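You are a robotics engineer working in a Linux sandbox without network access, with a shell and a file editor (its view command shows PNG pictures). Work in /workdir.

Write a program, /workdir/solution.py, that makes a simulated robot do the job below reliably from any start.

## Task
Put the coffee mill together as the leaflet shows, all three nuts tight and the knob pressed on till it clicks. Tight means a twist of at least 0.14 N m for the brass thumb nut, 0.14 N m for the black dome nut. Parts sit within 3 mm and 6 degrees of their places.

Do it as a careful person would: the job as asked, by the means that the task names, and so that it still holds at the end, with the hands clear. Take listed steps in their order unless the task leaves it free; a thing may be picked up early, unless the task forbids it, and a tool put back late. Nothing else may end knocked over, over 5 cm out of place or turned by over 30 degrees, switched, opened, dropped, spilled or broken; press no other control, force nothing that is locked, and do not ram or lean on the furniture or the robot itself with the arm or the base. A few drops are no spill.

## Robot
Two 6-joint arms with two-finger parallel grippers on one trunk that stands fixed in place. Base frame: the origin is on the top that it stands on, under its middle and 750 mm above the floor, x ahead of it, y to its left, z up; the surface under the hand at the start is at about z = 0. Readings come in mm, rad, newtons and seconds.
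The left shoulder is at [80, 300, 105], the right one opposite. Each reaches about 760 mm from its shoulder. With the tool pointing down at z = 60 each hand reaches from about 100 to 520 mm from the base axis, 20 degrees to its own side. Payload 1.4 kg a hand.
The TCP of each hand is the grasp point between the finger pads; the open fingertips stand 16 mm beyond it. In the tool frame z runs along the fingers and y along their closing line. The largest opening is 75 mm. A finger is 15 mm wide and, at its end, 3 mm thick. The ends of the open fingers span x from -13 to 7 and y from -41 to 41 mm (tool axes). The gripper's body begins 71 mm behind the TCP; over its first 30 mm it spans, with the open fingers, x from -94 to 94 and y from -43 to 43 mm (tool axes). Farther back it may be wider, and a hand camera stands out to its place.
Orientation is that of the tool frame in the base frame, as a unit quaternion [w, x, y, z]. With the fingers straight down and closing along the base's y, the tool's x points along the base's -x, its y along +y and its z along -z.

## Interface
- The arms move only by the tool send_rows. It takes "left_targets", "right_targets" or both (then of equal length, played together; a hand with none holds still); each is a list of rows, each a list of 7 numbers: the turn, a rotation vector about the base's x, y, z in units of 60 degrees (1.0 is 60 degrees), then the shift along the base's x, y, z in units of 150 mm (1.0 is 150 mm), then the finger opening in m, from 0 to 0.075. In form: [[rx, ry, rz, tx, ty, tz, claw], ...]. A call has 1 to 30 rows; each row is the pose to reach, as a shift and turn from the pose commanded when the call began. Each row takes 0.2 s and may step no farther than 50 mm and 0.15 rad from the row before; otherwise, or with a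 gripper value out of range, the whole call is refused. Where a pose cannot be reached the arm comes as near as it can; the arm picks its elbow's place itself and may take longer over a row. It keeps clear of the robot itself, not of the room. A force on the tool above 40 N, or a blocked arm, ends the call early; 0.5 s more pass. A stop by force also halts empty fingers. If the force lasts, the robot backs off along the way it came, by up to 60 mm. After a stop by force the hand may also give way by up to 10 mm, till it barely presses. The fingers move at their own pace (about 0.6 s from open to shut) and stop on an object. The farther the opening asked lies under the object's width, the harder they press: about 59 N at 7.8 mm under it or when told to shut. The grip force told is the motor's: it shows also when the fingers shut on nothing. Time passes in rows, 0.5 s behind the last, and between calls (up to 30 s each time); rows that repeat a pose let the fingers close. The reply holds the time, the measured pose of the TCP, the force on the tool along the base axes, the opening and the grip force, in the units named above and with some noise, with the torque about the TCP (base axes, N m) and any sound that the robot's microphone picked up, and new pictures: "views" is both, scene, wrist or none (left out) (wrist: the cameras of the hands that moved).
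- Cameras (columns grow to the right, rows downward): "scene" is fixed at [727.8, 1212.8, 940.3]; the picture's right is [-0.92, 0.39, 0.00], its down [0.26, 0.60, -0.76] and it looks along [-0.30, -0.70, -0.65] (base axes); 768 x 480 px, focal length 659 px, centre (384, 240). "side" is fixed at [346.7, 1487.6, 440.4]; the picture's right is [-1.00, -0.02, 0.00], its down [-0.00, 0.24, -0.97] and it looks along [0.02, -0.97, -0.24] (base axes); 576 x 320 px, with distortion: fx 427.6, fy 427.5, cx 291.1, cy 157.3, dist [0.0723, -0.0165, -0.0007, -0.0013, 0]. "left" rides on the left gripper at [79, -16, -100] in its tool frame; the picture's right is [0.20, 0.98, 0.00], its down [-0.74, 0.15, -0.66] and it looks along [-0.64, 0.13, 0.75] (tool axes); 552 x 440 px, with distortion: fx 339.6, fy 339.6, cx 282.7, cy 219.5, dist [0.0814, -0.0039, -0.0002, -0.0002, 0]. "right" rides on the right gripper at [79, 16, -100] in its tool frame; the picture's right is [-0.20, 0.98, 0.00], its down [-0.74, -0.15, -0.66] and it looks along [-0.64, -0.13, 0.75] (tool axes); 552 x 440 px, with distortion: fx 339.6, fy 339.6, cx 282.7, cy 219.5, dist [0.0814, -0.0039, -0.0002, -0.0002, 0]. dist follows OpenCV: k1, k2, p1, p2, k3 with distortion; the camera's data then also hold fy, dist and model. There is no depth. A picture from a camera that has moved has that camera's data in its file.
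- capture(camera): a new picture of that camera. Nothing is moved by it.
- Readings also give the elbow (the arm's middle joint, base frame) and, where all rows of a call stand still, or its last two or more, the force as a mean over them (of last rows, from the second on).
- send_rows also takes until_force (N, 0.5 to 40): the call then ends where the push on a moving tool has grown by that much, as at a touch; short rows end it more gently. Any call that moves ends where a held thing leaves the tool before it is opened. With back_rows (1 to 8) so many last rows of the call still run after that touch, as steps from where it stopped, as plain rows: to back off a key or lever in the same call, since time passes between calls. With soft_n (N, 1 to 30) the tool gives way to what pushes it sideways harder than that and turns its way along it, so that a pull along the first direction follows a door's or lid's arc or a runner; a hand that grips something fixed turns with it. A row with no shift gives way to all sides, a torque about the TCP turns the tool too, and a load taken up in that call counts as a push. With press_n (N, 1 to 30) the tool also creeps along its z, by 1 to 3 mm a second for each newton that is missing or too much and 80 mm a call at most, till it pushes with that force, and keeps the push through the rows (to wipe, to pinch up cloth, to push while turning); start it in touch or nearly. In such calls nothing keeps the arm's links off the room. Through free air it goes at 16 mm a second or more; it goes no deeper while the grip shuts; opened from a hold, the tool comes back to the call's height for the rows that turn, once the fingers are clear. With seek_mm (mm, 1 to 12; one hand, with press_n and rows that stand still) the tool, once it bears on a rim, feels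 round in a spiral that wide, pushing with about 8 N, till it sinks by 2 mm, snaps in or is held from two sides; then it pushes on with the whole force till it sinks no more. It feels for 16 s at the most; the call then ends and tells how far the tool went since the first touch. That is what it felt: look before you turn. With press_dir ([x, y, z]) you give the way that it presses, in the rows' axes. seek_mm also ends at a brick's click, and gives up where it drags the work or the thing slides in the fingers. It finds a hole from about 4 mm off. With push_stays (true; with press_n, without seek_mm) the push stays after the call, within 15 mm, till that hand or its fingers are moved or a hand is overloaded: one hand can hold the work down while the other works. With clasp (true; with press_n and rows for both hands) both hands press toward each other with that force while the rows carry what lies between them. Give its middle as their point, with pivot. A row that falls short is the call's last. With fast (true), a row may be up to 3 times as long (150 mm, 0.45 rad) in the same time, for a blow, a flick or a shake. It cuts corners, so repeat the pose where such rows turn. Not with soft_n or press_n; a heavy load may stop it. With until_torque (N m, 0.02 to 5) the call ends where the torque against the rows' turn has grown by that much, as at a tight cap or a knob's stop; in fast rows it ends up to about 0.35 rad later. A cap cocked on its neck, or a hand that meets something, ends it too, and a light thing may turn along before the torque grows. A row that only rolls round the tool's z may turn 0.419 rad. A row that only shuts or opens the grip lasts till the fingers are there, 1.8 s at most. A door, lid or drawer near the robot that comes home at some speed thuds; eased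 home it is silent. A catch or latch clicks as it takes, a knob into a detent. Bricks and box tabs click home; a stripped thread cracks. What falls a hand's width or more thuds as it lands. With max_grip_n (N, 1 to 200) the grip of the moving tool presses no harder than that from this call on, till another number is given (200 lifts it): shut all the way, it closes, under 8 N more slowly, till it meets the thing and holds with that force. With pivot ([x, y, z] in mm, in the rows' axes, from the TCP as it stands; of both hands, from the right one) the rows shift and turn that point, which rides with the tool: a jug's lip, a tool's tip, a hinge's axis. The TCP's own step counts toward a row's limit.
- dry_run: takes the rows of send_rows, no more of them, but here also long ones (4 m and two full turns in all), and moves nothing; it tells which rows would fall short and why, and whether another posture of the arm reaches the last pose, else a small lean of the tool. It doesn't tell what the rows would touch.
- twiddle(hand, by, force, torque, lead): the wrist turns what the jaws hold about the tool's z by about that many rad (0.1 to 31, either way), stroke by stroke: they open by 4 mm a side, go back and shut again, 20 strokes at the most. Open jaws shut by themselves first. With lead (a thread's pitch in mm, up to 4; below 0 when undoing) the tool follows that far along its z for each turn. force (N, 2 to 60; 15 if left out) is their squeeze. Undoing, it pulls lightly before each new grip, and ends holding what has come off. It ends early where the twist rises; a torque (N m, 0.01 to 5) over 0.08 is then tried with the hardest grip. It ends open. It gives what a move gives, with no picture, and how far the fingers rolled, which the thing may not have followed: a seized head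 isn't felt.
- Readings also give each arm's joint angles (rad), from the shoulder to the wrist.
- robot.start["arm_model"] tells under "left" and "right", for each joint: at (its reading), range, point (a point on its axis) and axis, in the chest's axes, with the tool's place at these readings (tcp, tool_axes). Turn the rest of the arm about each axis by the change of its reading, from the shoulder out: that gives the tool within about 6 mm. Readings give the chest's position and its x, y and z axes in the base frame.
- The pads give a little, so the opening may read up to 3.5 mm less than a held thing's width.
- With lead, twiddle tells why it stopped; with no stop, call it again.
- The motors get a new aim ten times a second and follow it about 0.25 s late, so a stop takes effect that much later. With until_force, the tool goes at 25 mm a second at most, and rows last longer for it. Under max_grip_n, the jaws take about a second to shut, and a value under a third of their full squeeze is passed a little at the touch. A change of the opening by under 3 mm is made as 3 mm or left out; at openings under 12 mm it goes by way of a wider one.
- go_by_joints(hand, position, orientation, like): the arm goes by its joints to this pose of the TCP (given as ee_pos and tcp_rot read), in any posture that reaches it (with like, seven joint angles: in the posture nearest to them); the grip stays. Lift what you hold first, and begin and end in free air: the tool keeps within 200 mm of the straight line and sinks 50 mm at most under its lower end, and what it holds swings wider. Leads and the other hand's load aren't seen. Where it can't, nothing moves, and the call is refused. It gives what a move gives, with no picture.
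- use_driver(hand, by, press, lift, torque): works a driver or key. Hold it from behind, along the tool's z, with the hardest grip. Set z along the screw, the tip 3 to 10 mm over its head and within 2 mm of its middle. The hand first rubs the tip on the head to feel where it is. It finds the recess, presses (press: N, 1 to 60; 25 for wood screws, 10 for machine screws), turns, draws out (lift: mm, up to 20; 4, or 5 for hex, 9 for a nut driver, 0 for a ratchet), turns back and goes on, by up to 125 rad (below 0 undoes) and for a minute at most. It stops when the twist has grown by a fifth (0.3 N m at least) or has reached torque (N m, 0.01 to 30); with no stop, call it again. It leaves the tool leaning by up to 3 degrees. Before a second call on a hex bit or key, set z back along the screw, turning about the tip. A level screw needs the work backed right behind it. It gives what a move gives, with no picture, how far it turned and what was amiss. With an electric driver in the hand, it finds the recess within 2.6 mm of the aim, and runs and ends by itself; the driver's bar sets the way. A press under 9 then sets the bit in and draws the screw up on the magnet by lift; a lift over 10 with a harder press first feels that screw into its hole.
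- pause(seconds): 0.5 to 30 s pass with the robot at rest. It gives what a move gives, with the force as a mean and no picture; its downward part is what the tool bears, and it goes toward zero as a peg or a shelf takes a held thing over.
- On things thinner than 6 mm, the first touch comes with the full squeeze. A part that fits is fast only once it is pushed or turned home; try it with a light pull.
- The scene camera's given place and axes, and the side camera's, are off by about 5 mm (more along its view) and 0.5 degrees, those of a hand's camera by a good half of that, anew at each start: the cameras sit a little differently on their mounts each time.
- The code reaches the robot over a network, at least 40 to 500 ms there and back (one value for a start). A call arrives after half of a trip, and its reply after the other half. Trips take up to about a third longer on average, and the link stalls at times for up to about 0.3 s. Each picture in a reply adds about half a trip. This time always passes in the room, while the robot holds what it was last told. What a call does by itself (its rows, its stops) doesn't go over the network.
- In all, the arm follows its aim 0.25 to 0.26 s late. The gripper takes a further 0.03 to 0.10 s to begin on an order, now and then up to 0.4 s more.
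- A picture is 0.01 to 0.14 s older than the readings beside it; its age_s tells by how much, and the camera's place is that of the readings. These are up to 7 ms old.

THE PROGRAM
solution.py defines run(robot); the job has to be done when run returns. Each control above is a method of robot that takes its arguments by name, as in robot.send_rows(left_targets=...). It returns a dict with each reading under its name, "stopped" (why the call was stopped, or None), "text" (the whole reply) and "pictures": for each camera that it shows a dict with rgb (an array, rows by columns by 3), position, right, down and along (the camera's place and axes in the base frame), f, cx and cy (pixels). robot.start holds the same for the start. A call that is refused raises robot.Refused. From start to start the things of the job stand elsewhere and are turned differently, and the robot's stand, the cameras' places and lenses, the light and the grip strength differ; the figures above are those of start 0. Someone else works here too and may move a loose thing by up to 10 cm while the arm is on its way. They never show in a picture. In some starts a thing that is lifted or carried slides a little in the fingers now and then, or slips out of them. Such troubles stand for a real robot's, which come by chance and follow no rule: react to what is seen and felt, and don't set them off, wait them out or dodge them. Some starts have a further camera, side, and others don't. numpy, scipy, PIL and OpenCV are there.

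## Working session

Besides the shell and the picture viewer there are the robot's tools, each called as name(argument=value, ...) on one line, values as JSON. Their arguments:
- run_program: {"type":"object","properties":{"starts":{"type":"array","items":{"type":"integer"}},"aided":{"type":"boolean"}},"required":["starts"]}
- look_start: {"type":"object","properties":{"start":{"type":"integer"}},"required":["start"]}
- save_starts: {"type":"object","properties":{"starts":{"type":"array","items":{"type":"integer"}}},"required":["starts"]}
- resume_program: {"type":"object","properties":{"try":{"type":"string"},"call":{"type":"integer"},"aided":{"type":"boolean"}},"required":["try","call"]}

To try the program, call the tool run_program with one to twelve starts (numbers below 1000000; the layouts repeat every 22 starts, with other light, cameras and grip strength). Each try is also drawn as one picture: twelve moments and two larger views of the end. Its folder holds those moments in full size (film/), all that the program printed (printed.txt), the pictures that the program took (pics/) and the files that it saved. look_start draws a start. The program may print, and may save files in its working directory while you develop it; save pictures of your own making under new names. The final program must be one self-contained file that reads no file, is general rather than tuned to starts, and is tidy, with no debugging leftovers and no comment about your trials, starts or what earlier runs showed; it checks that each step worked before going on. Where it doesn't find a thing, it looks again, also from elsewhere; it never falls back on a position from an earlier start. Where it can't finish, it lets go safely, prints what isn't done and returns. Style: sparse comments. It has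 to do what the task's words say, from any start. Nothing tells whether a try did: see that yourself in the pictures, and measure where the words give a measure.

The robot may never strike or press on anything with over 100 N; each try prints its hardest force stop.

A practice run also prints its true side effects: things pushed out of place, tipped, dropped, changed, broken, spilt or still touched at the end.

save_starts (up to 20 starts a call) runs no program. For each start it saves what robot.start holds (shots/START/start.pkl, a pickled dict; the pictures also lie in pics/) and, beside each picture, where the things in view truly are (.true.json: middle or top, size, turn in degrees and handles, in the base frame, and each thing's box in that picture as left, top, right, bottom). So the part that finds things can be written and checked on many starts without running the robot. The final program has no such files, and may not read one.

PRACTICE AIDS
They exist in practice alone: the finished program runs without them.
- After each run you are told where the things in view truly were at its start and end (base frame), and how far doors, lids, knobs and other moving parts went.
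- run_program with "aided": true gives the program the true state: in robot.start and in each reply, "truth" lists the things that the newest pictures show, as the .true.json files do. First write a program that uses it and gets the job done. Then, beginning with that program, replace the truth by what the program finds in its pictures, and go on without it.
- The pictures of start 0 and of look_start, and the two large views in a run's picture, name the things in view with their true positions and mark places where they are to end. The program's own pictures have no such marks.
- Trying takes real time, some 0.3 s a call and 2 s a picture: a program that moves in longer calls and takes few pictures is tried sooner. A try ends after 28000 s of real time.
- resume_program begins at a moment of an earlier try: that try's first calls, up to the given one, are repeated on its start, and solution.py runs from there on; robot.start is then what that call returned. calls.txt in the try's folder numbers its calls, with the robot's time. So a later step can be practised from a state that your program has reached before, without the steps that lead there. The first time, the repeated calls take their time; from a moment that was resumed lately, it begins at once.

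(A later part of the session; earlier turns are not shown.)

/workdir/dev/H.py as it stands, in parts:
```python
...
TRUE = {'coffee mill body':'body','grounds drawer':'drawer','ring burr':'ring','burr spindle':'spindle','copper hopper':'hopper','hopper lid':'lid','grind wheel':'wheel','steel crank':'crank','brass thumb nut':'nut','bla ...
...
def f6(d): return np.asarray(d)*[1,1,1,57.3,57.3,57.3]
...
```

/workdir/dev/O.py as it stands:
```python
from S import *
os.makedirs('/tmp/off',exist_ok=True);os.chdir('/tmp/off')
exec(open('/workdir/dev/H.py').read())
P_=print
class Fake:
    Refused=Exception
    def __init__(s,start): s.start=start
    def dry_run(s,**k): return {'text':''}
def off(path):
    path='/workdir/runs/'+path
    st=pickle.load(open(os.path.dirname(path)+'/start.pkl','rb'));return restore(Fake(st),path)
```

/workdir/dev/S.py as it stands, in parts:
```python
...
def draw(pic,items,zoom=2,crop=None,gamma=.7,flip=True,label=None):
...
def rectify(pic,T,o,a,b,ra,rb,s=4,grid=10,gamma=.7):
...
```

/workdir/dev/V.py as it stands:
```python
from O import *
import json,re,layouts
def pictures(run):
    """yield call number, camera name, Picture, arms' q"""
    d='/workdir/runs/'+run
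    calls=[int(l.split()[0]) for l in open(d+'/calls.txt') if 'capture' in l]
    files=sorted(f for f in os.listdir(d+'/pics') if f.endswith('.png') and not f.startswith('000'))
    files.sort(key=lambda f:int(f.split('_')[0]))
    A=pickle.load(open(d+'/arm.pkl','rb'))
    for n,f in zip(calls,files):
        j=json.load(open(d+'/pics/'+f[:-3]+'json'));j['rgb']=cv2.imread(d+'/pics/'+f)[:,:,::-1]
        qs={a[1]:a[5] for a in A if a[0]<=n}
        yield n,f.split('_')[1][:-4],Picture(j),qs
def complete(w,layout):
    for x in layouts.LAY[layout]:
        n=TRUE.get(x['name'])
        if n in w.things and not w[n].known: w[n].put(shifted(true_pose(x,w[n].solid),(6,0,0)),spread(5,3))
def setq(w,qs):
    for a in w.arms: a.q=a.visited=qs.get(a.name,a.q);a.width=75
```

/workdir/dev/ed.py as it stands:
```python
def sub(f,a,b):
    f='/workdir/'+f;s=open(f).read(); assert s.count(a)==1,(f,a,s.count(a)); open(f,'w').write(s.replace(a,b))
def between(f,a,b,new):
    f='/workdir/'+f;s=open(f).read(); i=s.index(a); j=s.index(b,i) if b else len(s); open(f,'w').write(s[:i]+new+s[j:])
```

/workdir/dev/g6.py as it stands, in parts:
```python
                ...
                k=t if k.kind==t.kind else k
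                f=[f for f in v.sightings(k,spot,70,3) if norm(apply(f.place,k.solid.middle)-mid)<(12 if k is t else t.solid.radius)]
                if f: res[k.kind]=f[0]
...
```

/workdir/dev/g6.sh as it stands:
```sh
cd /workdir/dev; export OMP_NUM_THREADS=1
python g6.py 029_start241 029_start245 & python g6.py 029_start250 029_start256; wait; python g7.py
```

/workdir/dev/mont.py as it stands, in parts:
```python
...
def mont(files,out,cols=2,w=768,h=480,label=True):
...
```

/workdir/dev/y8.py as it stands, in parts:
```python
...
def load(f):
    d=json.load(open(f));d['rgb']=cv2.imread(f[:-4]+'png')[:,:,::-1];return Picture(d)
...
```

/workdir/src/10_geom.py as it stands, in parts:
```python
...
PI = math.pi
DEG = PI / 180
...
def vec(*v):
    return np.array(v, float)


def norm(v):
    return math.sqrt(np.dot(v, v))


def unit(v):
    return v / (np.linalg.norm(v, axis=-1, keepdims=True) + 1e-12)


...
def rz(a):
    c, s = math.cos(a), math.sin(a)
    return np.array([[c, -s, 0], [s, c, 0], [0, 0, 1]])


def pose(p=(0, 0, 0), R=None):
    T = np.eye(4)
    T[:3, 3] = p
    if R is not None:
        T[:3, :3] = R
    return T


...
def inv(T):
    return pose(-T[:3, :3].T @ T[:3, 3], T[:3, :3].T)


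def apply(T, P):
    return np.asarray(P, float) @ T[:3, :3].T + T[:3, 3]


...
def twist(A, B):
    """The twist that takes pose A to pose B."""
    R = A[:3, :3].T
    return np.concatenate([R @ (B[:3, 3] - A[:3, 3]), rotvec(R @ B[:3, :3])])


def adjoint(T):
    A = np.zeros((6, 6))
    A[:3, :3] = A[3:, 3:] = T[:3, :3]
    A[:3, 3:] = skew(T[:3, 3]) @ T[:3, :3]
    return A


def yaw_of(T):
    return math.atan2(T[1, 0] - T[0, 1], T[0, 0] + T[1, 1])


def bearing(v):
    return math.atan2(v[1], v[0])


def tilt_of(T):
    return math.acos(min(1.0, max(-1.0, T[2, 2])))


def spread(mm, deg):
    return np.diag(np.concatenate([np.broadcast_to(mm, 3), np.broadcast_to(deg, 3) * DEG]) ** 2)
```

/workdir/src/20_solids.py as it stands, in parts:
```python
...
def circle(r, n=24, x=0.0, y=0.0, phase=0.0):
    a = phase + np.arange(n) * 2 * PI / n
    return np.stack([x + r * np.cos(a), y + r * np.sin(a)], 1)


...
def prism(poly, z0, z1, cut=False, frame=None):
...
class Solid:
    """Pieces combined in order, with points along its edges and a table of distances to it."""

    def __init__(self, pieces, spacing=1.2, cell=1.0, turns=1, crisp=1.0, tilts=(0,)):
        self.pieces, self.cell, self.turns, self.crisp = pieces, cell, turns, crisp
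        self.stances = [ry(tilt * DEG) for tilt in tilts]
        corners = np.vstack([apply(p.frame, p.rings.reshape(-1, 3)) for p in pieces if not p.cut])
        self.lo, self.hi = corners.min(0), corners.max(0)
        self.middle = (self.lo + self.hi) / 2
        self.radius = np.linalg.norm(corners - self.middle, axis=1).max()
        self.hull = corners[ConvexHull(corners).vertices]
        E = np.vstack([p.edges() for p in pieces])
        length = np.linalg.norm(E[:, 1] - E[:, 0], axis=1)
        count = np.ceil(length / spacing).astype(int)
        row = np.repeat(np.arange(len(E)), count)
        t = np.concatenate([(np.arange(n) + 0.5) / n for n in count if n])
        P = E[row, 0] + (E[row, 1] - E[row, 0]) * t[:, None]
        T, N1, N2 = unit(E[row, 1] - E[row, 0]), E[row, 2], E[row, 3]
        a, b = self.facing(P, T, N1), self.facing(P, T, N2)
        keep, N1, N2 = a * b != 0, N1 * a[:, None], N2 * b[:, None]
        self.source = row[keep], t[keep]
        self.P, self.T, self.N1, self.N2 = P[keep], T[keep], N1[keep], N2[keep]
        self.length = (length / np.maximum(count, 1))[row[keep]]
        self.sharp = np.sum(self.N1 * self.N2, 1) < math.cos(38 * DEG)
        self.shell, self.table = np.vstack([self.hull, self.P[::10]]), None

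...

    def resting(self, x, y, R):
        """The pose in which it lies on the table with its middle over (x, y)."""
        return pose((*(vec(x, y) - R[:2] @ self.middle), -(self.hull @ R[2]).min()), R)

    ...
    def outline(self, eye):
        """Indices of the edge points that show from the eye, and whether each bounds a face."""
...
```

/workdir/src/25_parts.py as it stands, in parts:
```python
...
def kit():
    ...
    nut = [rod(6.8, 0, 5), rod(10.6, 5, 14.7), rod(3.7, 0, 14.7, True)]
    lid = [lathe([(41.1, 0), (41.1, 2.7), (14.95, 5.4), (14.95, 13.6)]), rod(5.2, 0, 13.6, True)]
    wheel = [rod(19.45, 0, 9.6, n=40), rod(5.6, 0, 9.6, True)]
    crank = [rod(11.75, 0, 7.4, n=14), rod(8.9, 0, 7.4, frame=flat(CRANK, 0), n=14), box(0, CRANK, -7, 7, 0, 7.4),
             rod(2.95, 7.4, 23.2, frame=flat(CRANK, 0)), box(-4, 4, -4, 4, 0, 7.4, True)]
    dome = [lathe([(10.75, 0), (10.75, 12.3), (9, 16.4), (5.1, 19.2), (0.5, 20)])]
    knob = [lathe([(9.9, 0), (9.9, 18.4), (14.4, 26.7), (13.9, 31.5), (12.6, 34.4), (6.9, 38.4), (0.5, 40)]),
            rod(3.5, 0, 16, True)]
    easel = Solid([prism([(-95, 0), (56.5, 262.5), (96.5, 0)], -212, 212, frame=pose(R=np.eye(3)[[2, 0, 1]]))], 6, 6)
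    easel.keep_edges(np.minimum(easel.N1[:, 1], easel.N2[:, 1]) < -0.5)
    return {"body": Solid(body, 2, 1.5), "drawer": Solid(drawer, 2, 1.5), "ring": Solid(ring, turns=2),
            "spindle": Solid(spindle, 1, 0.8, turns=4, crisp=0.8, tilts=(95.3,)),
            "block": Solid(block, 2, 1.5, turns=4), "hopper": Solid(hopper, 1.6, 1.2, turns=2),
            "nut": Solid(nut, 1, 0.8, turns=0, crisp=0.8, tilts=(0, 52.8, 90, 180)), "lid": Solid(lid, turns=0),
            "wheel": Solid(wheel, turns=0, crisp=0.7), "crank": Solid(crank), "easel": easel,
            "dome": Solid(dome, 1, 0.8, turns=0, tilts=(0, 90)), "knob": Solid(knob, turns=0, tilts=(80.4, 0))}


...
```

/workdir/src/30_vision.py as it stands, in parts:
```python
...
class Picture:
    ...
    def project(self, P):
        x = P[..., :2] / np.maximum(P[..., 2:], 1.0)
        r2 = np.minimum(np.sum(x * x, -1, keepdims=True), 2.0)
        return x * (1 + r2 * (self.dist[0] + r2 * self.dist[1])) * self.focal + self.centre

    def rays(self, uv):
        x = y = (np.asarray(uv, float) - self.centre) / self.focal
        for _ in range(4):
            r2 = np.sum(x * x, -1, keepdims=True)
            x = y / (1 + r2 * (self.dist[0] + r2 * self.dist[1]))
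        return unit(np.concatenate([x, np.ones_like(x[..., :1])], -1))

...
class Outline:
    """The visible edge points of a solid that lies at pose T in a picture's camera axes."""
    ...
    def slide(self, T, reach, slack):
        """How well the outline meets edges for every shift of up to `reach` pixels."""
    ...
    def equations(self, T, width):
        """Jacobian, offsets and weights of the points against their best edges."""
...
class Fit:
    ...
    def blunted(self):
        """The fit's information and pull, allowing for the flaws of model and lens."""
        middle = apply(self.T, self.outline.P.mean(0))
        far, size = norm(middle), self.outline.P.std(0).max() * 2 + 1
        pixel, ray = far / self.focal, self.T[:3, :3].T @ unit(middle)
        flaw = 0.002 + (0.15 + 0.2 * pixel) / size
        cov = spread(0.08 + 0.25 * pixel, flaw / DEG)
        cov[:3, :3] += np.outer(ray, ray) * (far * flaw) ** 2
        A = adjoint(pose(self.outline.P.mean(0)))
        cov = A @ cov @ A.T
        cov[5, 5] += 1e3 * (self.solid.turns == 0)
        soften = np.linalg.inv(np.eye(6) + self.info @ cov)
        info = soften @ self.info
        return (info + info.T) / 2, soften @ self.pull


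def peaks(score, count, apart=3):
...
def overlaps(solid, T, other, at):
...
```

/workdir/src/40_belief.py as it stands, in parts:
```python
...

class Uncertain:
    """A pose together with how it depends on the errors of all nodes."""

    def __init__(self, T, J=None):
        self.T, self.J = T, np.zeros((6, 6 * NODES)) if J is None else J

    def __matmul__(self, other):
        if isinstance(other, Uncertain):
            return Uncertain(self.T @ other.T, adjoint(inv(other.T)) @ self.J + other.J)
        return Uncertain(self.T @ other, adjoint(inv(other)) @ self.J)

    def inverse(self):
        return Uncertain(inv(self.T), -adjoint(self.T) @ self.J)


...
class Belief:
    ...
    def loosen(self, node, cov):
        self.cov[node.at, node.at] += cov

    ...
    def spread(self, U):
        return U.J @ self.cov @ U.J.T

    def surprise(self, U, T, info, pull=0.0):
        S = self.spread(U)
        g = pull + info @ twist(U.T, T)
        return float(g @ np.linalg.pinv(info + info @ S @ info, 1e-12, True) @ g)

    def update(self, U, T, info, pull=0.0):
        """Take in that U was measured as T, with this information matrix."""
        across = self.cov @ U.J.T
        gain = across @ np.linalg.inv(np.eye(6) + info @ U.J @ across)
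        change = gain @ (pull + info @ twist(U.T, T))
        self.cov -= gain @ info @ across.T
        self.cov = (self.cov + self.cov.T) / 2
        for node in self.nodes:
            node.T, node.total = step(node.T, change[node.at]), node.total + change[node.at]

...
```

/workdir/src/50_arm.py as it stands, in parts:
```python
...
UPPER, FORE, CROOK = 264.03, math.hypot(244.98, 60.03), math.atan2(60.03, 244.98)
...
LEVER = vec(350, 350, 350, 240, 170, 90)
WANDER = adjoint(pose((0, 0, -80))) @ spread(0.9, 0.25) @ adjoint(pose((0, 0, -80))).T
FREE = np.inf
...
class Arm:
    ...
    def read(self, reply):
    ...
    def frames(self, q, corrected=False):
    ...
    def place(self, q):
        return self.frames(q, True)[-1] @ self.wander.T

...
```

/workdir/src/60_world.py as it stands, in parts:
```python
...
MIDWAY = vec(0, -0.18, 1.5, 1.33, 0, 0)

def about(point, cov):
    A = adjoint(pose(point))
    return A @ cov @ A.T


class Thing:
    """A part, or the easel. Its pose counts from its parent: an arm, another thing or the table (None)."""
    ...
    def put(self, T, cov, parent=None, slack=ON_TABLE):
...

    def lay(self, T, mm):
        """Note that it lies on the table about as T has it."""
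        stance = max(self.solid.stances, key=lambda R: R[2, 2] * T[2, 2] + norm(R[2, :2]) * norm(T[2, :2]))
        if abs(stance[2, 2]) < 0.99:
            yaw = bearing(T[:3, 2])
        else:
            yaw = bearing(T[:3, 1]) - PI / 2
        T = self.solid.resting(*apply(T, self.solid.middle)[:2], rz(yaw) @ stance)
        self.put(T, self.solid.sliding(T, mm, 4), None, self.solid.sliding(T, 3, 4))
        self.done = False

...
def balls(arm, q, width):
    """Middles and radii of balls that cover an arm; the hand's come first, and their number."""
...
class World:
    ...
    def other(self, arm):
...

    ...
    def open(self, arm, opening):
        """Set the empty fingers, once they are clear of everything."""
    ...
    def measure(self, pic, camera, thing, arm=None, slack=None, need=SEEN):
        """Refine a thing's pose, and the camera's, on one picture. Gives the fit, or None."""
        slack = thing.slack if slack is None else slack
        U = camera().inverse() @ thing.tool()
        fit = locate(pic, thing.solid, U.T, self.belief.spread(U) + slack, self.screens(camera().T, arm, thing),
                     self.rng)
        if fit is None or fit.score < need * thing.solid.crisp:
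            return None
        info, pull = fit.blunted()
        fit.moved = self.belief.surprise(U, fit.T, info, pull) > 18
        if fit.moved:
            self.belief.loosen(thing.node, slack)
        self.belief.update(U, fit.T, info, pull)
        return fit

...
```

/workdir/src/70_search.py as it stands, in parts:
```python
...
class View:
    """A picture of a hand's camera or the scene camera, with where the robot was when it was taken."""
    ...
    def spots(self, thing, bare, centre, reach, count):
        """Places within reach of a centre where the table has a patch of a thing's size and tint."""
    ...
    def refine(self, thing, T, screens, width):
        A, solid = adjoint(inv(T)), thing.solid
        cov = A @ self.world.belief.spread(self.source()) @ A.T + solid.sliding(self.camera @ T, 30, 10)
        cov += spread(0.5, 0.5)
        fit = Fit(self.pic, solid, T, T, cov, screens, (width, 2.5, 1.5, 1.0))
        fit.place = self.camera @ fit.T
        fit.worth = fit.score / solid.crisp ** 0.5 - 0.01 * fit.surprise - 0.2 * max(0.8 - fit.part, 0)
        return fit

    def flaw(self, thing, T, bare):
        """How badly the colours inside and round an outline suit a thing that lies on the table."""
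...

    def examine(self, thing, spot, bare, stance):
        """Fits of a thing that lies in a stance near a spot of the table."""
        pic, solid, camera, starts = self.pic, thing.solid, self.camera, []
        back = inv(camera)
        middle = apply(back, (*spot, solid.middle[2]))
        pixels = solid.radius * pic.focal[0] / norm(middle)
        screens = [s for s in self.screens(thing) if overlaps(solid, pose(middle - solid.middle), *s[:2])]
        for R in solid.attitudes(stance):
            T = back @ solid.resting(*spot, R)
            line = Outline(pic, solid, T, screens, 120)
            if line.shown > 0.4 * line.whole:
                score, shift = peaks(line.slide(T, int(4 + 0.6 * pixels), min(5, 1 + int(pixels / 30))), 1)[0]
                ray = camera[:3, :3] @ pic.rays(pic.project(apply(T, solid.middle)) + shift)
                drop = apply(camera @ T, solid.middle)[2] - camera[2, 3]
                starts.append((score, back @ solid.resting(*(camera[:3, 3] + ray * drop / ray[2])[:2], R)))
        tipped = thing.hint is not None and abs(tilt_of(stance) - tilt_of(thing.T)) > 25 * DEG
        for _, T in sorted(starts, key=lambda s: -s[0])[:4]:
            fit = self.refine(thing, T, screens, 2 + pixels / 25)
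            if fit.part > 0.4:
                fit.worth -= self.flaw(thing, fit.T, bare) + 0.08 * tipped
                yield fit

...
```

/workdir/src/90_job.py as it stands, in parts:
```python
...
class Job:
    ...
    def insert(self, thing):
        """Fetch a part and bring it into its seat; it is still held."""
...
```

```bash
cd /workdir && python - <<'E'
import sys;sys.path.insert(0,'dev')
from ed import *
sub('src/20_solids.py',"""turns=1, crisp=1.0, tilts=(0,)):
        self.pieces, self.cell, self.turns, self.crisp = pieces, cell, turns, crisp
""","""turns=1, crisp=1.0, tilts=(0,), rough=0.0):
        self.pieces, self.cell, self.turns, self.crisp, self.rough = pieces, cell, turns, crisp, rough
""")
sub('src/25_parts.py',"""    easel = Solid([prism([(-95, 0), (56.5, 262.5), (96.5, 0)], -212, 212, frame=pose(R=np.eye(3)[[2, 0, 1]]))], 6, 6)
""","""    wedge = prism([(-95, 0), (56.5, 262.5), (96.5, 0)], -212, 212, frame=pose(R=np.eye(3)[[2, 0, 1]]))
    easel = Solid([wedge], 6, 6, rough=8)
""")
sub('src/30_vision.py',"cov = spread(0.08 + 0.25 * pixel, flaw / DEG)","cov = spread(0.08 + 0.25 * pixel + self.solid.rough, flaw / DEG + self.solid.rough / 4)")
sub('src/40_belief.py',"""class Uncertain:""","""def surprise(cov, miss, info, pull):
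    \"\"\"How unlikely a measurement is that misses a pose of this covariance by a twist.\"\"\"
    g = pull + info @ miss
    return float(g @ np.linalg.pinv(info + info @ cov @ info, 1e-12, True) @ g)


class Uncertain:""")
between('src/40_belief.py',"    def surprise(self, U","    def update(","")
sub('src/60_world.py',"self.belief.surprise(U, fit.T, info, pull) > 18","surprise(self.belief.spread(U), twist(U.T, fit.T), info, pull) > 18")
sub('src/70_search.py',"""        fit.place = self.camera @ fit.T
        fit.worth = fit.score / solid.crisp ** 0.5 - 0.01 * fit.surprise - 0.2 * max(0.8 - fit.part, 0)
""","""        odd = surprise(cov, twist(T, fit.T), *fit.blunted()) if fit.shown else 0
        fit.place = self.camera @ fit.T
        fit.worth = fit.score / solid.crisp ** 0.5 - 0.01 * odd - 0.2 * max(0.8 - fit.part, 0)
""")
between('src/70_search.py',"    def examine(self",None,'''    def examine(self, thing, spot, bare, attitudes, slide=0.6):
        """The best fit of a thing that lies in one of the attitudes near a spot of the table, or None."""
        pic, solid, camera, starts = self.pic, thing.solid, self.camera, []
        back = inv(camera)
        middle = apply(back, (*spot, solid.middle[2]))
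        pixels = solid.radius * pic.focal[0] / norm(middle)
        screens = [s for s in self.screens(thing) if overlaps(solid, pose(middle - solid.middle), *s[:2])]
        for R in attitudes:
            T = back @ solid.resting(*spot, R)
            line = Outline(pic, solid, T, screens, 120 if slide > 0.2 else 300)
            if line.shown > 0.4 * line.whole:
                score, shift = peaks(line.slide(T, int(4 + slide * pixels), min(5, 1 + int(slide * pixels / 18))), 1)[0]
                ray = camera[:3, :3] @ pic.rays(pic.project(apply(T, solid.middle)) + shift)
                drop = apply(camera @ T, solid.middle)[2] - camera[2, 3]
                starts.append((score, back @ solid.resting(*(camera[:3, 3] + ray * drop / ray[2])[:2], R)))
        fits = [self.refine(thing, T, screens, 2 + pixels / 25) for _, T in sorted(starts, key=lambda s: -s[0])[:4]]
        fits = [fit for fit in fits if fit.part > 0.4]
        for fit in fits:
            tipped = thing.hint is not None and abs(tilt_of(fit.place) - tilt_of(thing.T)) > 25 * DEG
            fit.worth -= self.flaw(thing, fit.T, bare) + 0.08 * tipped
            fit.spot = apply(fit.place, solid.middle)
        return best_of(fits)

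    def sightings(self, thing, centre, reach, count):
        """The best fit at each of the likeliest spots, best first. Only what has been lost may have tipped over."""
        bare, solid = self.bare(thing), thing.solid
        stances = solid.stances[:1 if thing.hint is None else None]
        fits = (best_of(self.examine(thing, spot, bare, solid.attitudes(stance)) for stance in stances)
                for spot in self.spots(thing, bare, centre, reach, count))
        return sorted(filter(None, fits), key=lambda f: -f.worth)

    def closely(self, thing, spot, reach):
        """Sightings near a spot, each tried again in all its turns."""
        bare, solid = self.bare(thing), thing.solid
        fits = self.sightings(thing, spot, reach, 3) + [self.examine(thing, spot[:2], bare, solid.attitudes(solid.stances[0]))]
        found = []
        for fit in sorted(filter(None, fits), key=lambda f: -f.worth):
            if fit.worth > 0 and all(norm(fit.spot - other.spot) > 0.6 * solid.radius for other in found):
                attitudes = solid.attitudes(solid.level(fit.place))
                found.append(best_of([fit, self.examine(thing, fit.spot[:2], bare, attitudes, 0.15)]))
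        return found


def best_of(fits):
    return max(filter(None, fits), key=lambda f: f.worth, default=None)

''')
sub('src/20_solids.py',"""    def resting(self""",'''    def level(self, T):
        """The way of lying on the table that comes nearest to a pose."""
        stance = max(self.stances, key=lambda R: R[2, 2] * T[2, 2] + norm(R[2, :2]) * norm(T[2, :2]))
        return rz(bearing(T[:3, 2]) if abs(stance[2, 2]) < 0.99 else bearing(T[:3, 1]) - PI / 2) @ stance

    def resting(self''')
between('src/60_world.py',"        stance = max(self.solid.stances","        self.put(T, self.solid.sliding","        T = self.solid.resting(*apply(T, self.solid.middle)[:2], self.solid.level(T))\n")
sub('dev/g6.py',"v.sightings(k,spot,70,3)","sorted(v.closely(k,spot,70),key=lambda f:-f.worth)")
E
time bash dev/g6.sh
```

```text
block   0.58 0.60 0.67 0.75 0.79 0.79 0.86 0.94
body    0.53 0.54 0.54y-89 0.55 0.59 0.63 0.64 0.67 0.68 0.69 0.73 0.74 0.76 0.77
crank   0.16 0.33 0.38y-179 0.54 0.56 0.74
dome    0.43 0.54 0.61 0.66 0.68 0.69 0.71 0.71 0.79 0.81 0.81 0.86 0.88
drawer  0.65 0.65 0.71 0.75 0.75 0.76 0.77 0.77 0.78 0.80
hopper  0.53 0.55 0.62 0.62 0.67 0.75 0.80
knob    0.56 0.64 0.65 0.71 0.74
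lid     0.58 0.62 0.65 0.73 0.76 0.83
nut     0.52 0.59 0.63 0.64 0.67 0.68 0.68 0.68 0.69 0.78 0.79 0.83
ring    0.56 0.58 0.61 0.69y19 0.71 0.72 0.72y19 0.74 0.83
wheel   0.55 0.56 0.60 0.63 0.78
95 ok 88 wrong 3 time 3.2060777915151495
real	2m51.940s
user	5m3.363s
sys	0m1.310s
```

```bash
cd /workdir/dev && cat > g8.py <<'E'
from V import *
R=pickle.load(open('/tmp/g6_241.pkl','rb'))+pickle.load(open('/tmp/g6_250.pkl','rb'));ims=[]
for r in R:
    if r[3]>.45 and abs(r[6])<12: continue
    run='029_start'+r[0];w=off(run+'/ck_survey.pkl');complete(w,int(r[0])%22)
    for a in w.arms: w.belief.loosen(a.wander,spread(1.5,.5))
    for n,c,pic,qs in pictures(run):
        if n==r[1]: break
    setq(w,qs);t=w[r[2]];arm=w.left if c=='left' else w.right;T0=t.T;t.known=False
    v=View(w,pic,arm);f=best_of(v.closely(t,t.middle,70));bare=v.bare(t)
    g=v.refine(t,inv(v.camera)@T0,v.screens(t),4)
    print(r[:3],'yaw %.0f ref %.0f sc %.2f part %.2f flaw %.2f worth %.2f | from ref sc %.2f worth %.2f'%(yaw_of(f.place)/DEG,yaw_of(T0)/DEG,f.score,f.part,v.flaw(t,f.T,bare),f.worth,g.score,g.worth),f6(twist(T0,g.place)))
    ims.append(draw(pic,[(t.solid,f.T),(t.solid,g.T)],450,15,gamma=1.3,label=r[:3]))
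mont(ims,'/tmp/m.png',4,450,450)
E
OMP_NUM_THREADS=1 python g8.py
```

```text
('241', 17, 'crank') yaw 174 ref 174 sc 0.54 part 1.00 flaw 0.00 worth 0.34 | from ref sc 0.53 worth 0.26 [ 1.75 -0.5   5.22 -0.71 -1.12 -0.52]
('241', 19, 'crank') yaw -6 ref 174 sc 0.48 part 1.00 flaw 0.05 worth 0.40 | from ref sc 0.65 worth 0.31 [-3.03  1.62 -0.15 -3.17  1.05 -0.7 ]
('241', 40, 'body') yaw -147 ref 123 sc 0.63 part 0.86 flaw 0.09 worth 0.54 | from ref sc 0.65 worth 0.65 [-1.22  0.38 -0.49  0.21  0.31  0.26]
('245', 23, 'crank') yaw -130 ref -135 sc 0.29 part 1.00 flaw 0.03 worth 0.22 | from ref sc 0.59 worth -0.30 [ 3.18 -1.95 -2.71  4.56 -1.16 -0.14]
('245', 56, 'dome') yaw -3 ref 2 sc 0.52 part 1.00 flaw 0.06 worth 0.43 | from ref sc 0.54 worth 0.54 [-0.09  0.57 -0.78  0.06  0.05  0.61]
('256', 21, 'ring') yaw 69 ref 49 sc 0.73 part 1.00 flaw 0.05 worth 0.69 | from ref sc 0.67 worth 0.67 [-0.51  0.13 -0.04 -0.34 -0.34 -1.63]
('256', 56, 'ring') yaw 69 ref 49 sc 0.77 part 0.98 flaw 0.04 worth 0.72 | from ref sc 0.70 worth 0.69 [-2.23  0.85 -1.42 -0.12 -0.37 -1.42]
```

View /tmp/m.png

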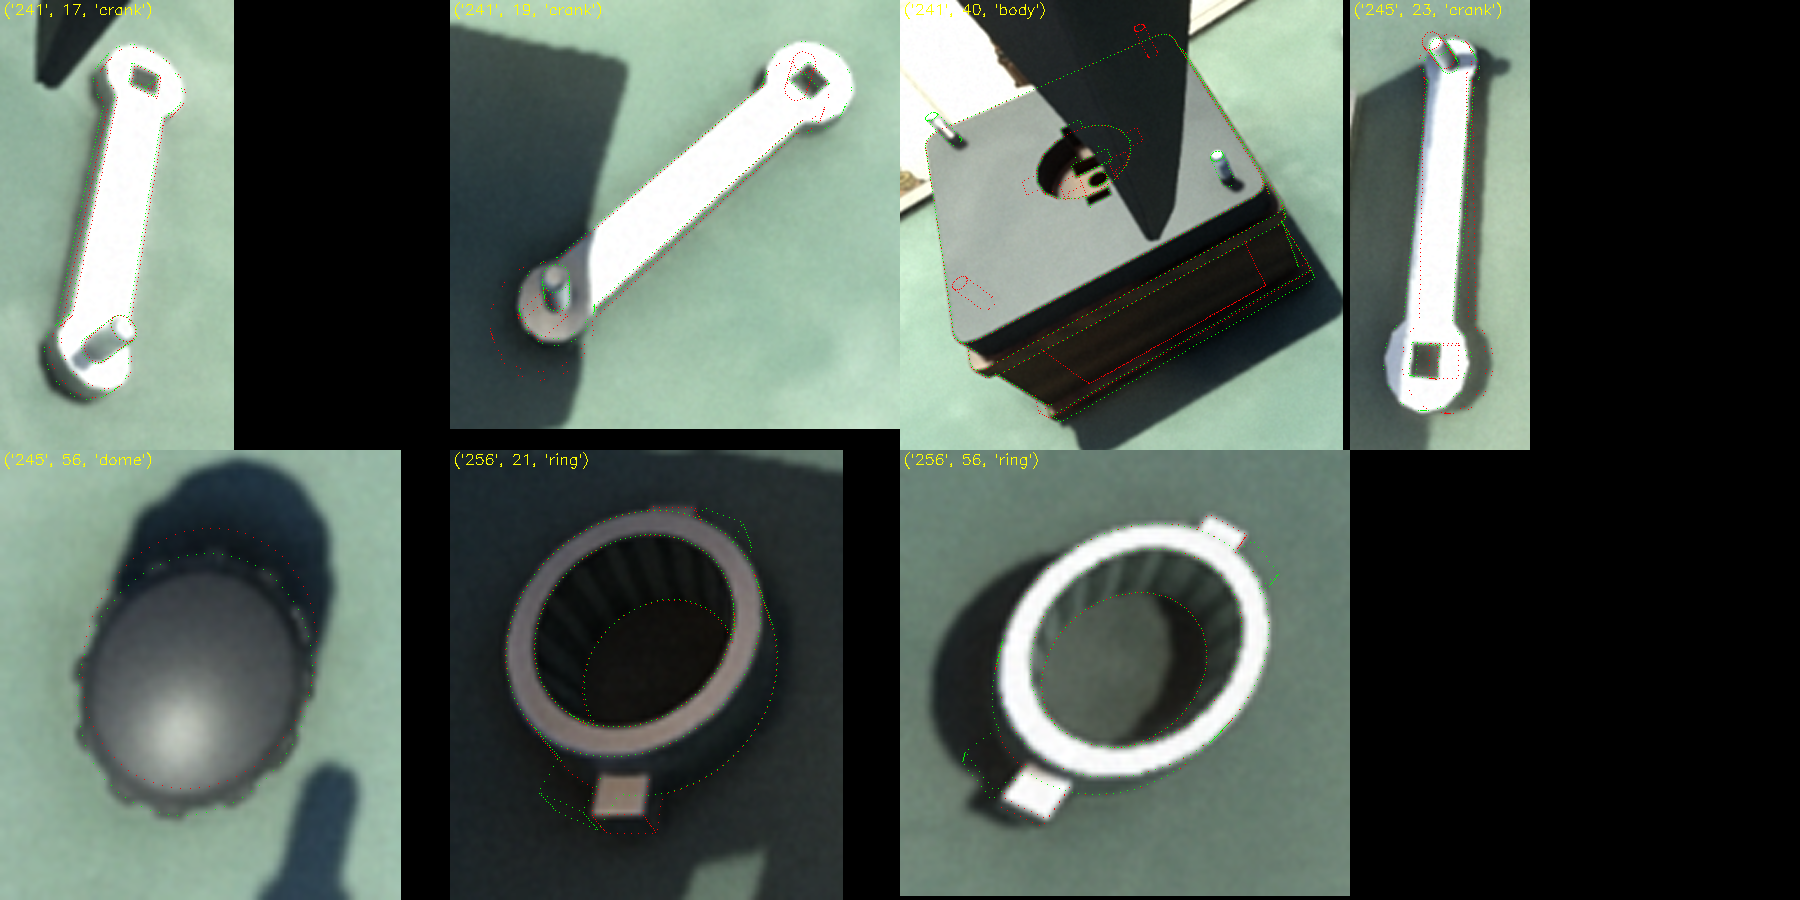

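```bash
cd /workdir/dev && python - <<'E'
from ed import *
between('src/30_vision.py',"        middle = apply(self.T, self.outline.P.mean(0))","        cov[5, 5] +=",'''        centre, shape = self.outline.P.mean(0), np.cov(self.outline.P.T)
        middle = apply(self.T, centre)
        far, ray, rough = norm(middle), self.T[:3, :3].T @ unit(middle), self.solid.rough
        sizes, axes = np.linalg.eigh(np.trace(shape) * np.eye(3) - shape)
        flaws = 0.002 + (0.15 + 0.2 * far / self.focal) / (2 * np.sqrt(np.abs(sizes)) + 1) + rough / 4 * DEG
        cov = spread(0.08 + 0.25 * far / self.focal + rough, 0)
        cov[:3, :3] += np.outer(ray, ray) * (far * flaws[1]) ** 2
        cov[3:, 3:] = axes * flaws ** 2 @ axes.T
        cov = about(centre, cov)
''')
sub('src/60_world.py','''def about(point, cov):
    A = adjoint(pose(point))
    return A @ cov @ A.T


''','')
open('/workdir/src/10_geom.py').read()
sub('src/10_geom.py','''np.broadcast_to(deg, 3) * DEG]) ** 2)
''','''np.broadcast_to(deg, 3) * DEG]) ** 2)


def about(point, cov):
    A = adjoint(pose(point))
    return A @ cov @ A.T
''')
sub('src/50_arm.py',"WANDER = adjoint(pose((0, 0, -80))) @ spread(0.9, 0.25) @ adjoint(pose((0, 0, -80))).T","WANDER = about((0, 0, -80), spread(0.9, 0.25))")
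E
cat > g9.py <<'E'
from V import *
A=pickle.load(open('/workdir/runs/029_start245/arm.pkl','rb'))
for a in A:
    if 50<=a[0]<=54: print(a[0],a[1],a[2],a[3],'\n',a[4][:6],a[5])
ims=[]
for s,c in ((3,'scene'),(14,'scene'),(36,'scene'),(6,'scene')):
    st=pickle.load(open(f'/workdir/shots/{s}/start.pkl','rb'));pic=Picture(st['pictures'][c])
    ims.append(rectify(pic,inv(pic.given),(0,0,0),(0,1,0),(1,0,0),(-420,420),(-100,220),1.5,20))
mont(ims,'/tmp/m.png',1,1260,480)
w=World(Fake(st));print(w.left.lo,w.left.hi)
E
OMP_NUM_THREADS=1 python g9.py; time bash g6.sh
```

```text
51 left [ 1.65 -0.06  2.15  1.46  0.07 -0.83] [ 1.66 -0.06  2.16  1.46  0.08 -0.84] 
 [[ 1.55 -0.08  2.1   1.42  0.08 -0.71]
 [ 1.45 -0.1   2.05  1.38  0.08 -0.57]
 [ 1.35 -0.13  1.99  1.35  0.08 -0.44]
 [ 1.28 -0.13  1.95  1.33 -0.   -0.41]
 [ 1.21 -0.14  1.9   1.32 -0.08 -0.38]
 [ 1.14 -0.14  1.86  1.3  -0.17 -0.35]] [-0.39 -0.71  1.17  1.1   0.09 -0.79]
53 left [-0.39 -0.71  1.17  1.1   0.09 -0.79] [-0.42 -0.71  1.17  1.1   0.11 -0.8 ] 
 [[-0.53 -0.7   1.19  1.12  0.09 -0.8 ]
 [-0.64 -0.68  1.21  1.15  0.07 -0.8 ]
 [-0.75 -0.67  1.23  1.17  0.06 -0.8 ]
 [-0.86 -0.66  1.25  1.19  0.04 -0.8 ]
 [-0.97 -0.64  1.27  1.22  0.03 -0.8 ]
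 [-1.09 -0.63  1.29  1.24  0.01 -0.8 ]] [-0.47 -0.68  1.2   1.16 -0.13 -0.82]
54 left [-0.47 -0.68  1.2   1.16 -0.13 -0.82] [-0.44 -0.68  1.2   1.16 -0.15 -0.82] 
 [[-0.48 -0.68  1.25  1.21 -0.18 -0.79]
 [-0.53 -0.67  1.31  1.27 -0.2  -0.76]
 [-0.57 -0.67  1.36  1.32 -0.22 -0.74]
 [-0.65 -0.64  1.39  1.3  -0.14 -0.59]
 [-0.72 -0.62  1.42  1.28 -0.06 -0.44]
 [-0.8  -0.59  1.46  1.26  0.02 -0.3 ]] [-2.3  -0.41  2.11  1.41  0.06 -1.12]
[-3.02 -1.54  0.36 -1.54 -1.54 -2.06] [2.58 2.06 3.05 1.54 1.54 2.06]
block   0.58 0.60 0.67 0.75 0.79 0.79 0.86 0.94
body    0.53 0.54 0.54y-89 0.55 0.59 0.63 0.64 0.67 0.68 0.69 0.73 0.74 0.76 0.77
crank   0.26y-178 0.39 0.41 0.55 0.58 0.75
dome    0.43 0.54 0.60 0.66 0.68 0.69 0.71 0.71 0.79 0.81 0.81 0.86 0.88
drawer  0.65 0.65 0.71 0.75 0.75 0.76 0.77 0.77 0.78 0.80
hopper  0.53 0.55 0.62 0.62 0.67 0.74 0.80
knob    0.56 0.64 0.65 0.71 0.74
lid     0.58 0.62 0.65 0.73 0.76 0.83
nut     0.52 0.59 0.63 0.63 0.67 0.68 0.68 0.68 0.69 0.78 0.79 0.83
ring    0.56 0.58 0.61 0.69y19 0.71 0.72 0.72y19 0.74 0.83
wheel   0.55 0.56 0.60 0.63 0.78
95 ok 88 wrong 3 time 3.1546279028842323
real	2m47.891s
user	5m4.178s
sys	0m1.115s
```

View /tmp/m.png

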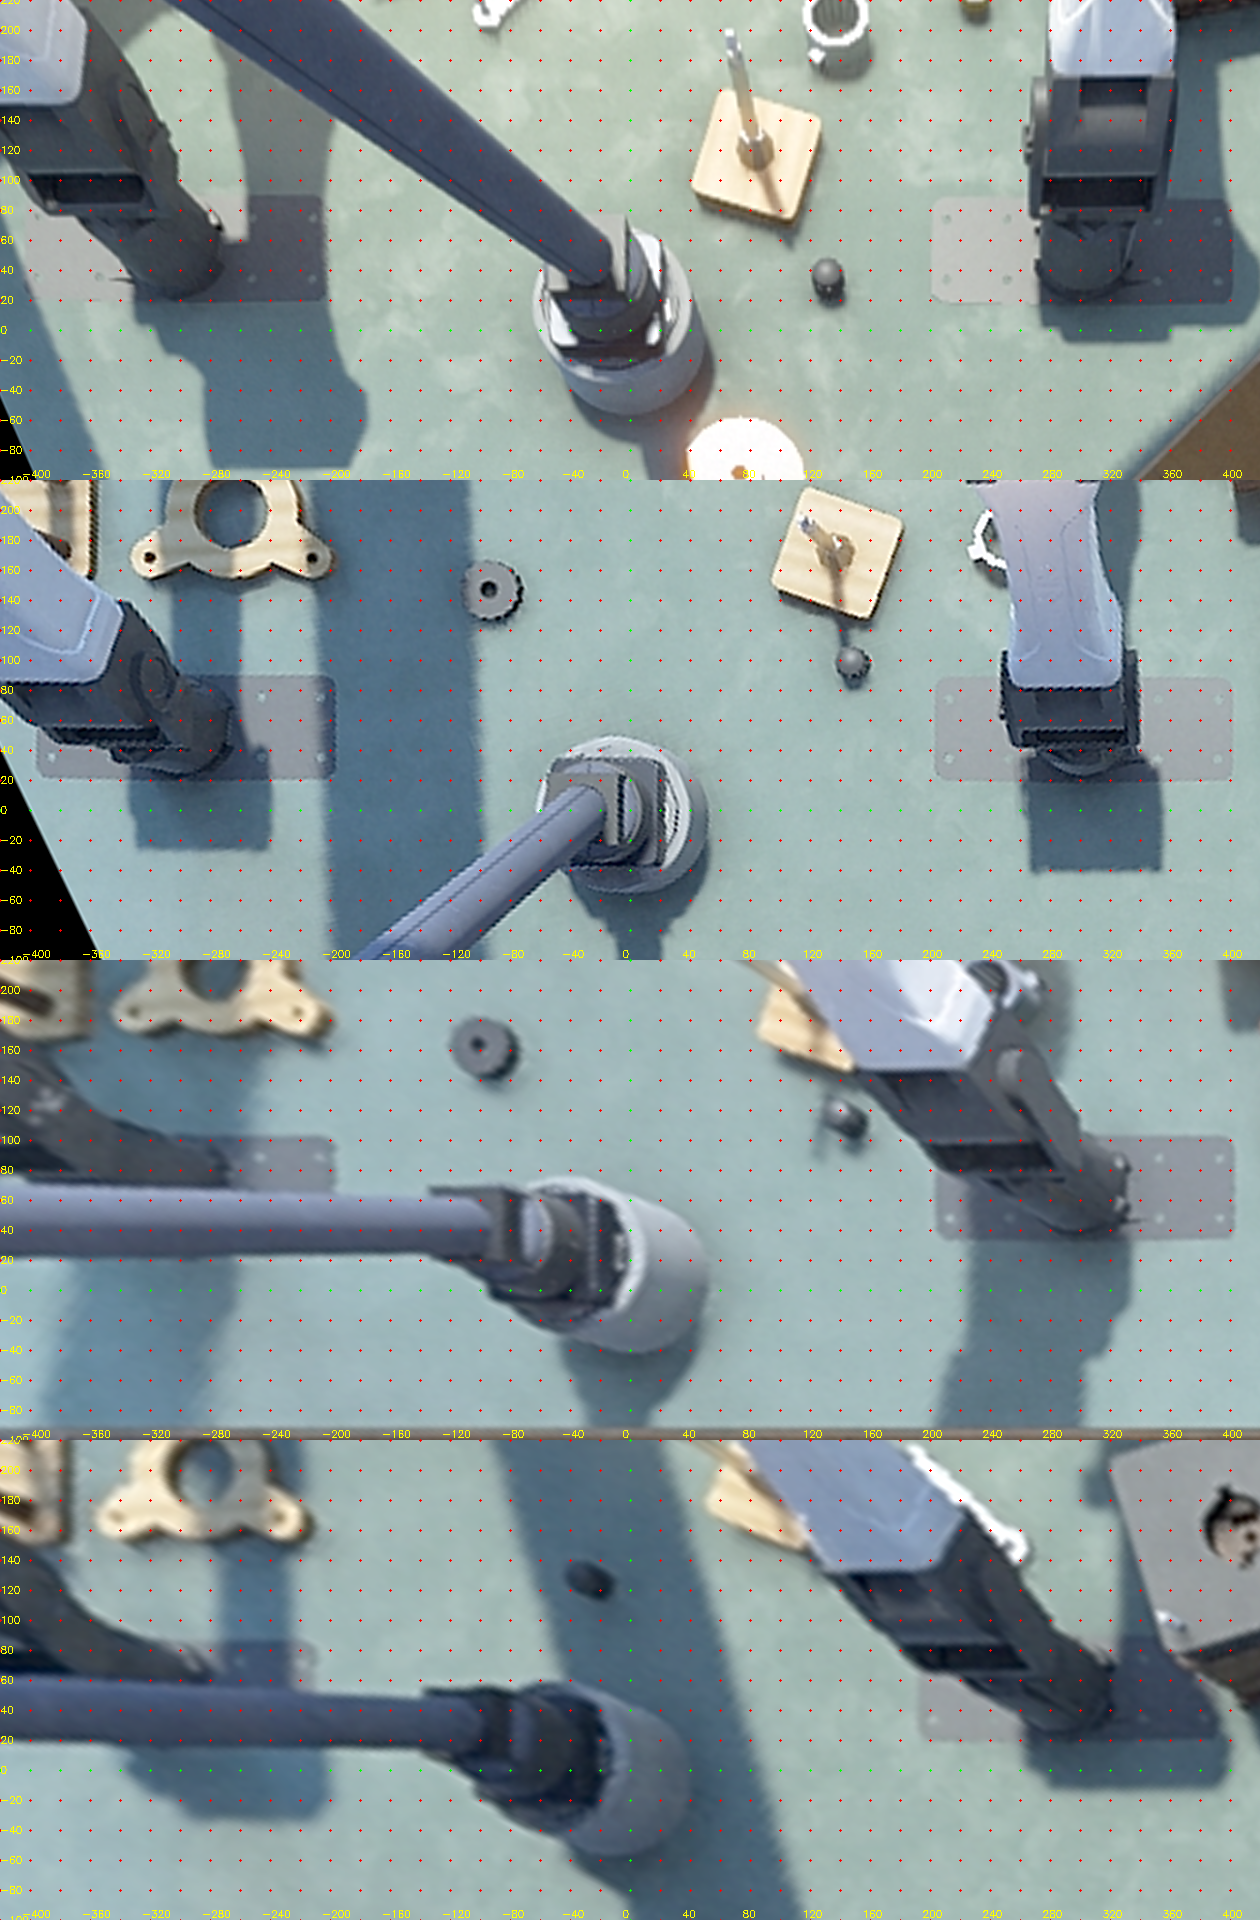

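```bash
cd /workdir/dev && cat > g10.py <<'E'
from V import *
from scipy.spatial import ConvexHull
for k in range(22):
    P=[circle(40,8,60,300),circle(40)];N=[]
    for x in layouts.LAY[k]:
        c,s=vec(*x['centre']),vec(*x['size'])/2
        Q=np.array([c[:2]+rz(x['yaw']*DEG)[:2,:2]@(a*s[0],b*s[1]) for a in np.linspace(-1,1,5) for b in np.linspace(-1,1,5)])
        if x['name'] in TRUE and not(x['name']=='leaflet' and norm(c[:2]-(530,200))>350): P.append(Q)
        else: N.append((x['name'][:14],Q,c[2]+s[2]))
    H=ConvexHull(np.vstack(P))
    d=sorted((round((Q@H.equations[:,:2].T+H.equations[:,2]).max(1).min()),round(z),n) for n,Q,z in N)
    top=0;out=[]
    for a in d:
        if a[1]>top: top=a[1];out.append(a)
    print(k,out)
E
OMP_NUM_THREADS=1 python g10.py
```

```text
0 []
1 [(172, 12, 'ring shelf'), (223, 110, 'wooden pillar')]
2 []
3 []
4 [(100, 12, 'ring shelf'), (274, 110, 'wooden pillar')]
5 [(194, 12, 'ring shelf')]
6 [(180, 12, 'ring shelf'), (274, 110, 'wooden pillar')]
7 [(45, 12, 'ring shelf'), (197, 110, 'wooden pillar')]
8 [(141, 12, 'ring shelf')]
9 [(217, 12, 'ring shelf')]
10 [(48, 12, 'ring shelf')]
11 [(195, 12, 'ring shelf'), (241, 110, 'wooden pillar')]
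12 [(155, 12, 'ring shelf'), (209, 110, 'wooden pillar')]
13 []
14 [(172, 12, 'ring shelf'), (244, 110, 'wooden pillar')]
15 [(41, 12, 'ring shelf')]
16 [(176, 12, 'ring shelf')]
17 [(221, 12, 'ring shelf'), (287, 110, 'wooden pillar')]
18 [(104, 12, 'ring shelf'), (211, 110, 'wooden pillar')]
19 []
20 [(205, 12, 'ring shelf'), (239, 110, 'wooden pillar')]
21 [(179, 12, 'ring shelf')]
```

```bash
cd /workdir/dev && cat > g11.py <<'E'
from O import *
w=off('029_start245/ck_survey.pkl');a=w.right
for q in ((0,-.35,1.3,1.2,0,0),(0,-.35,1.3,1.42,0,0),(0,-.45,1.3,1.4,0,0),(0,-.5,1.35,1.4,0,0),(0,-.42,1.3,1.4,0,0),MIDWAY):
    q=vec(*q);P,r,_=balls(a,q,75);d=np.hypot(*(P-a.base[:3,3]).T[:2])+r
    fore=q[1]+q[2];out=20+UPPER*np.sin(q[1])+FORE*np.sin(fore-CROOK)+74*np.sin(fore+q[3])
    print(q,a.place(q)[:3,3],'reach %.0f back %.0f low %.0f wrist %.0f %.0f'%(d.max(),(P[:,0]-r).min()-60,(P[:-3,2]-r[:-3]).min(),out,a.frames(q)[4][0,3]-60))
E
OMP_NUM_THREADS=1 python g11.py
```

```text
[ 0.   -0.35  1.3   1.2   0.    0.  ] [ 330.84 -300.    376.  ] reach 289 back -113 low 311 wrist 156 156
[ 0.   -0.35  1.3   1.42  0.    0.  ] [ 289.83 -300.    341.43] reach 254 back -113 low 311 wrist 145 145
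[ 0.   -0.45  1.3   1.4   0.    0.  ] [ 268.92 -300.    364.34] reach 227 back -137 low 301 wrist 107 107
[ 0.   -0.5   1.35  1.4   0.    0.  ] [ 257.18 -300.    358.3 ] reach 216 back -149 low 295 wrist 95 95
[ 0.   -0.42  1.3   1.4   0.    0.  ] [ 276.61 -300.    358.56] reach 235 back -130 low 304 wrist 119 119
[ 0.   -0.18  1.5   1.33  0.    0.  ] [ 329.79 -300.    251.1 ] reach 325 back -69 low 235 wrist 230 230
```

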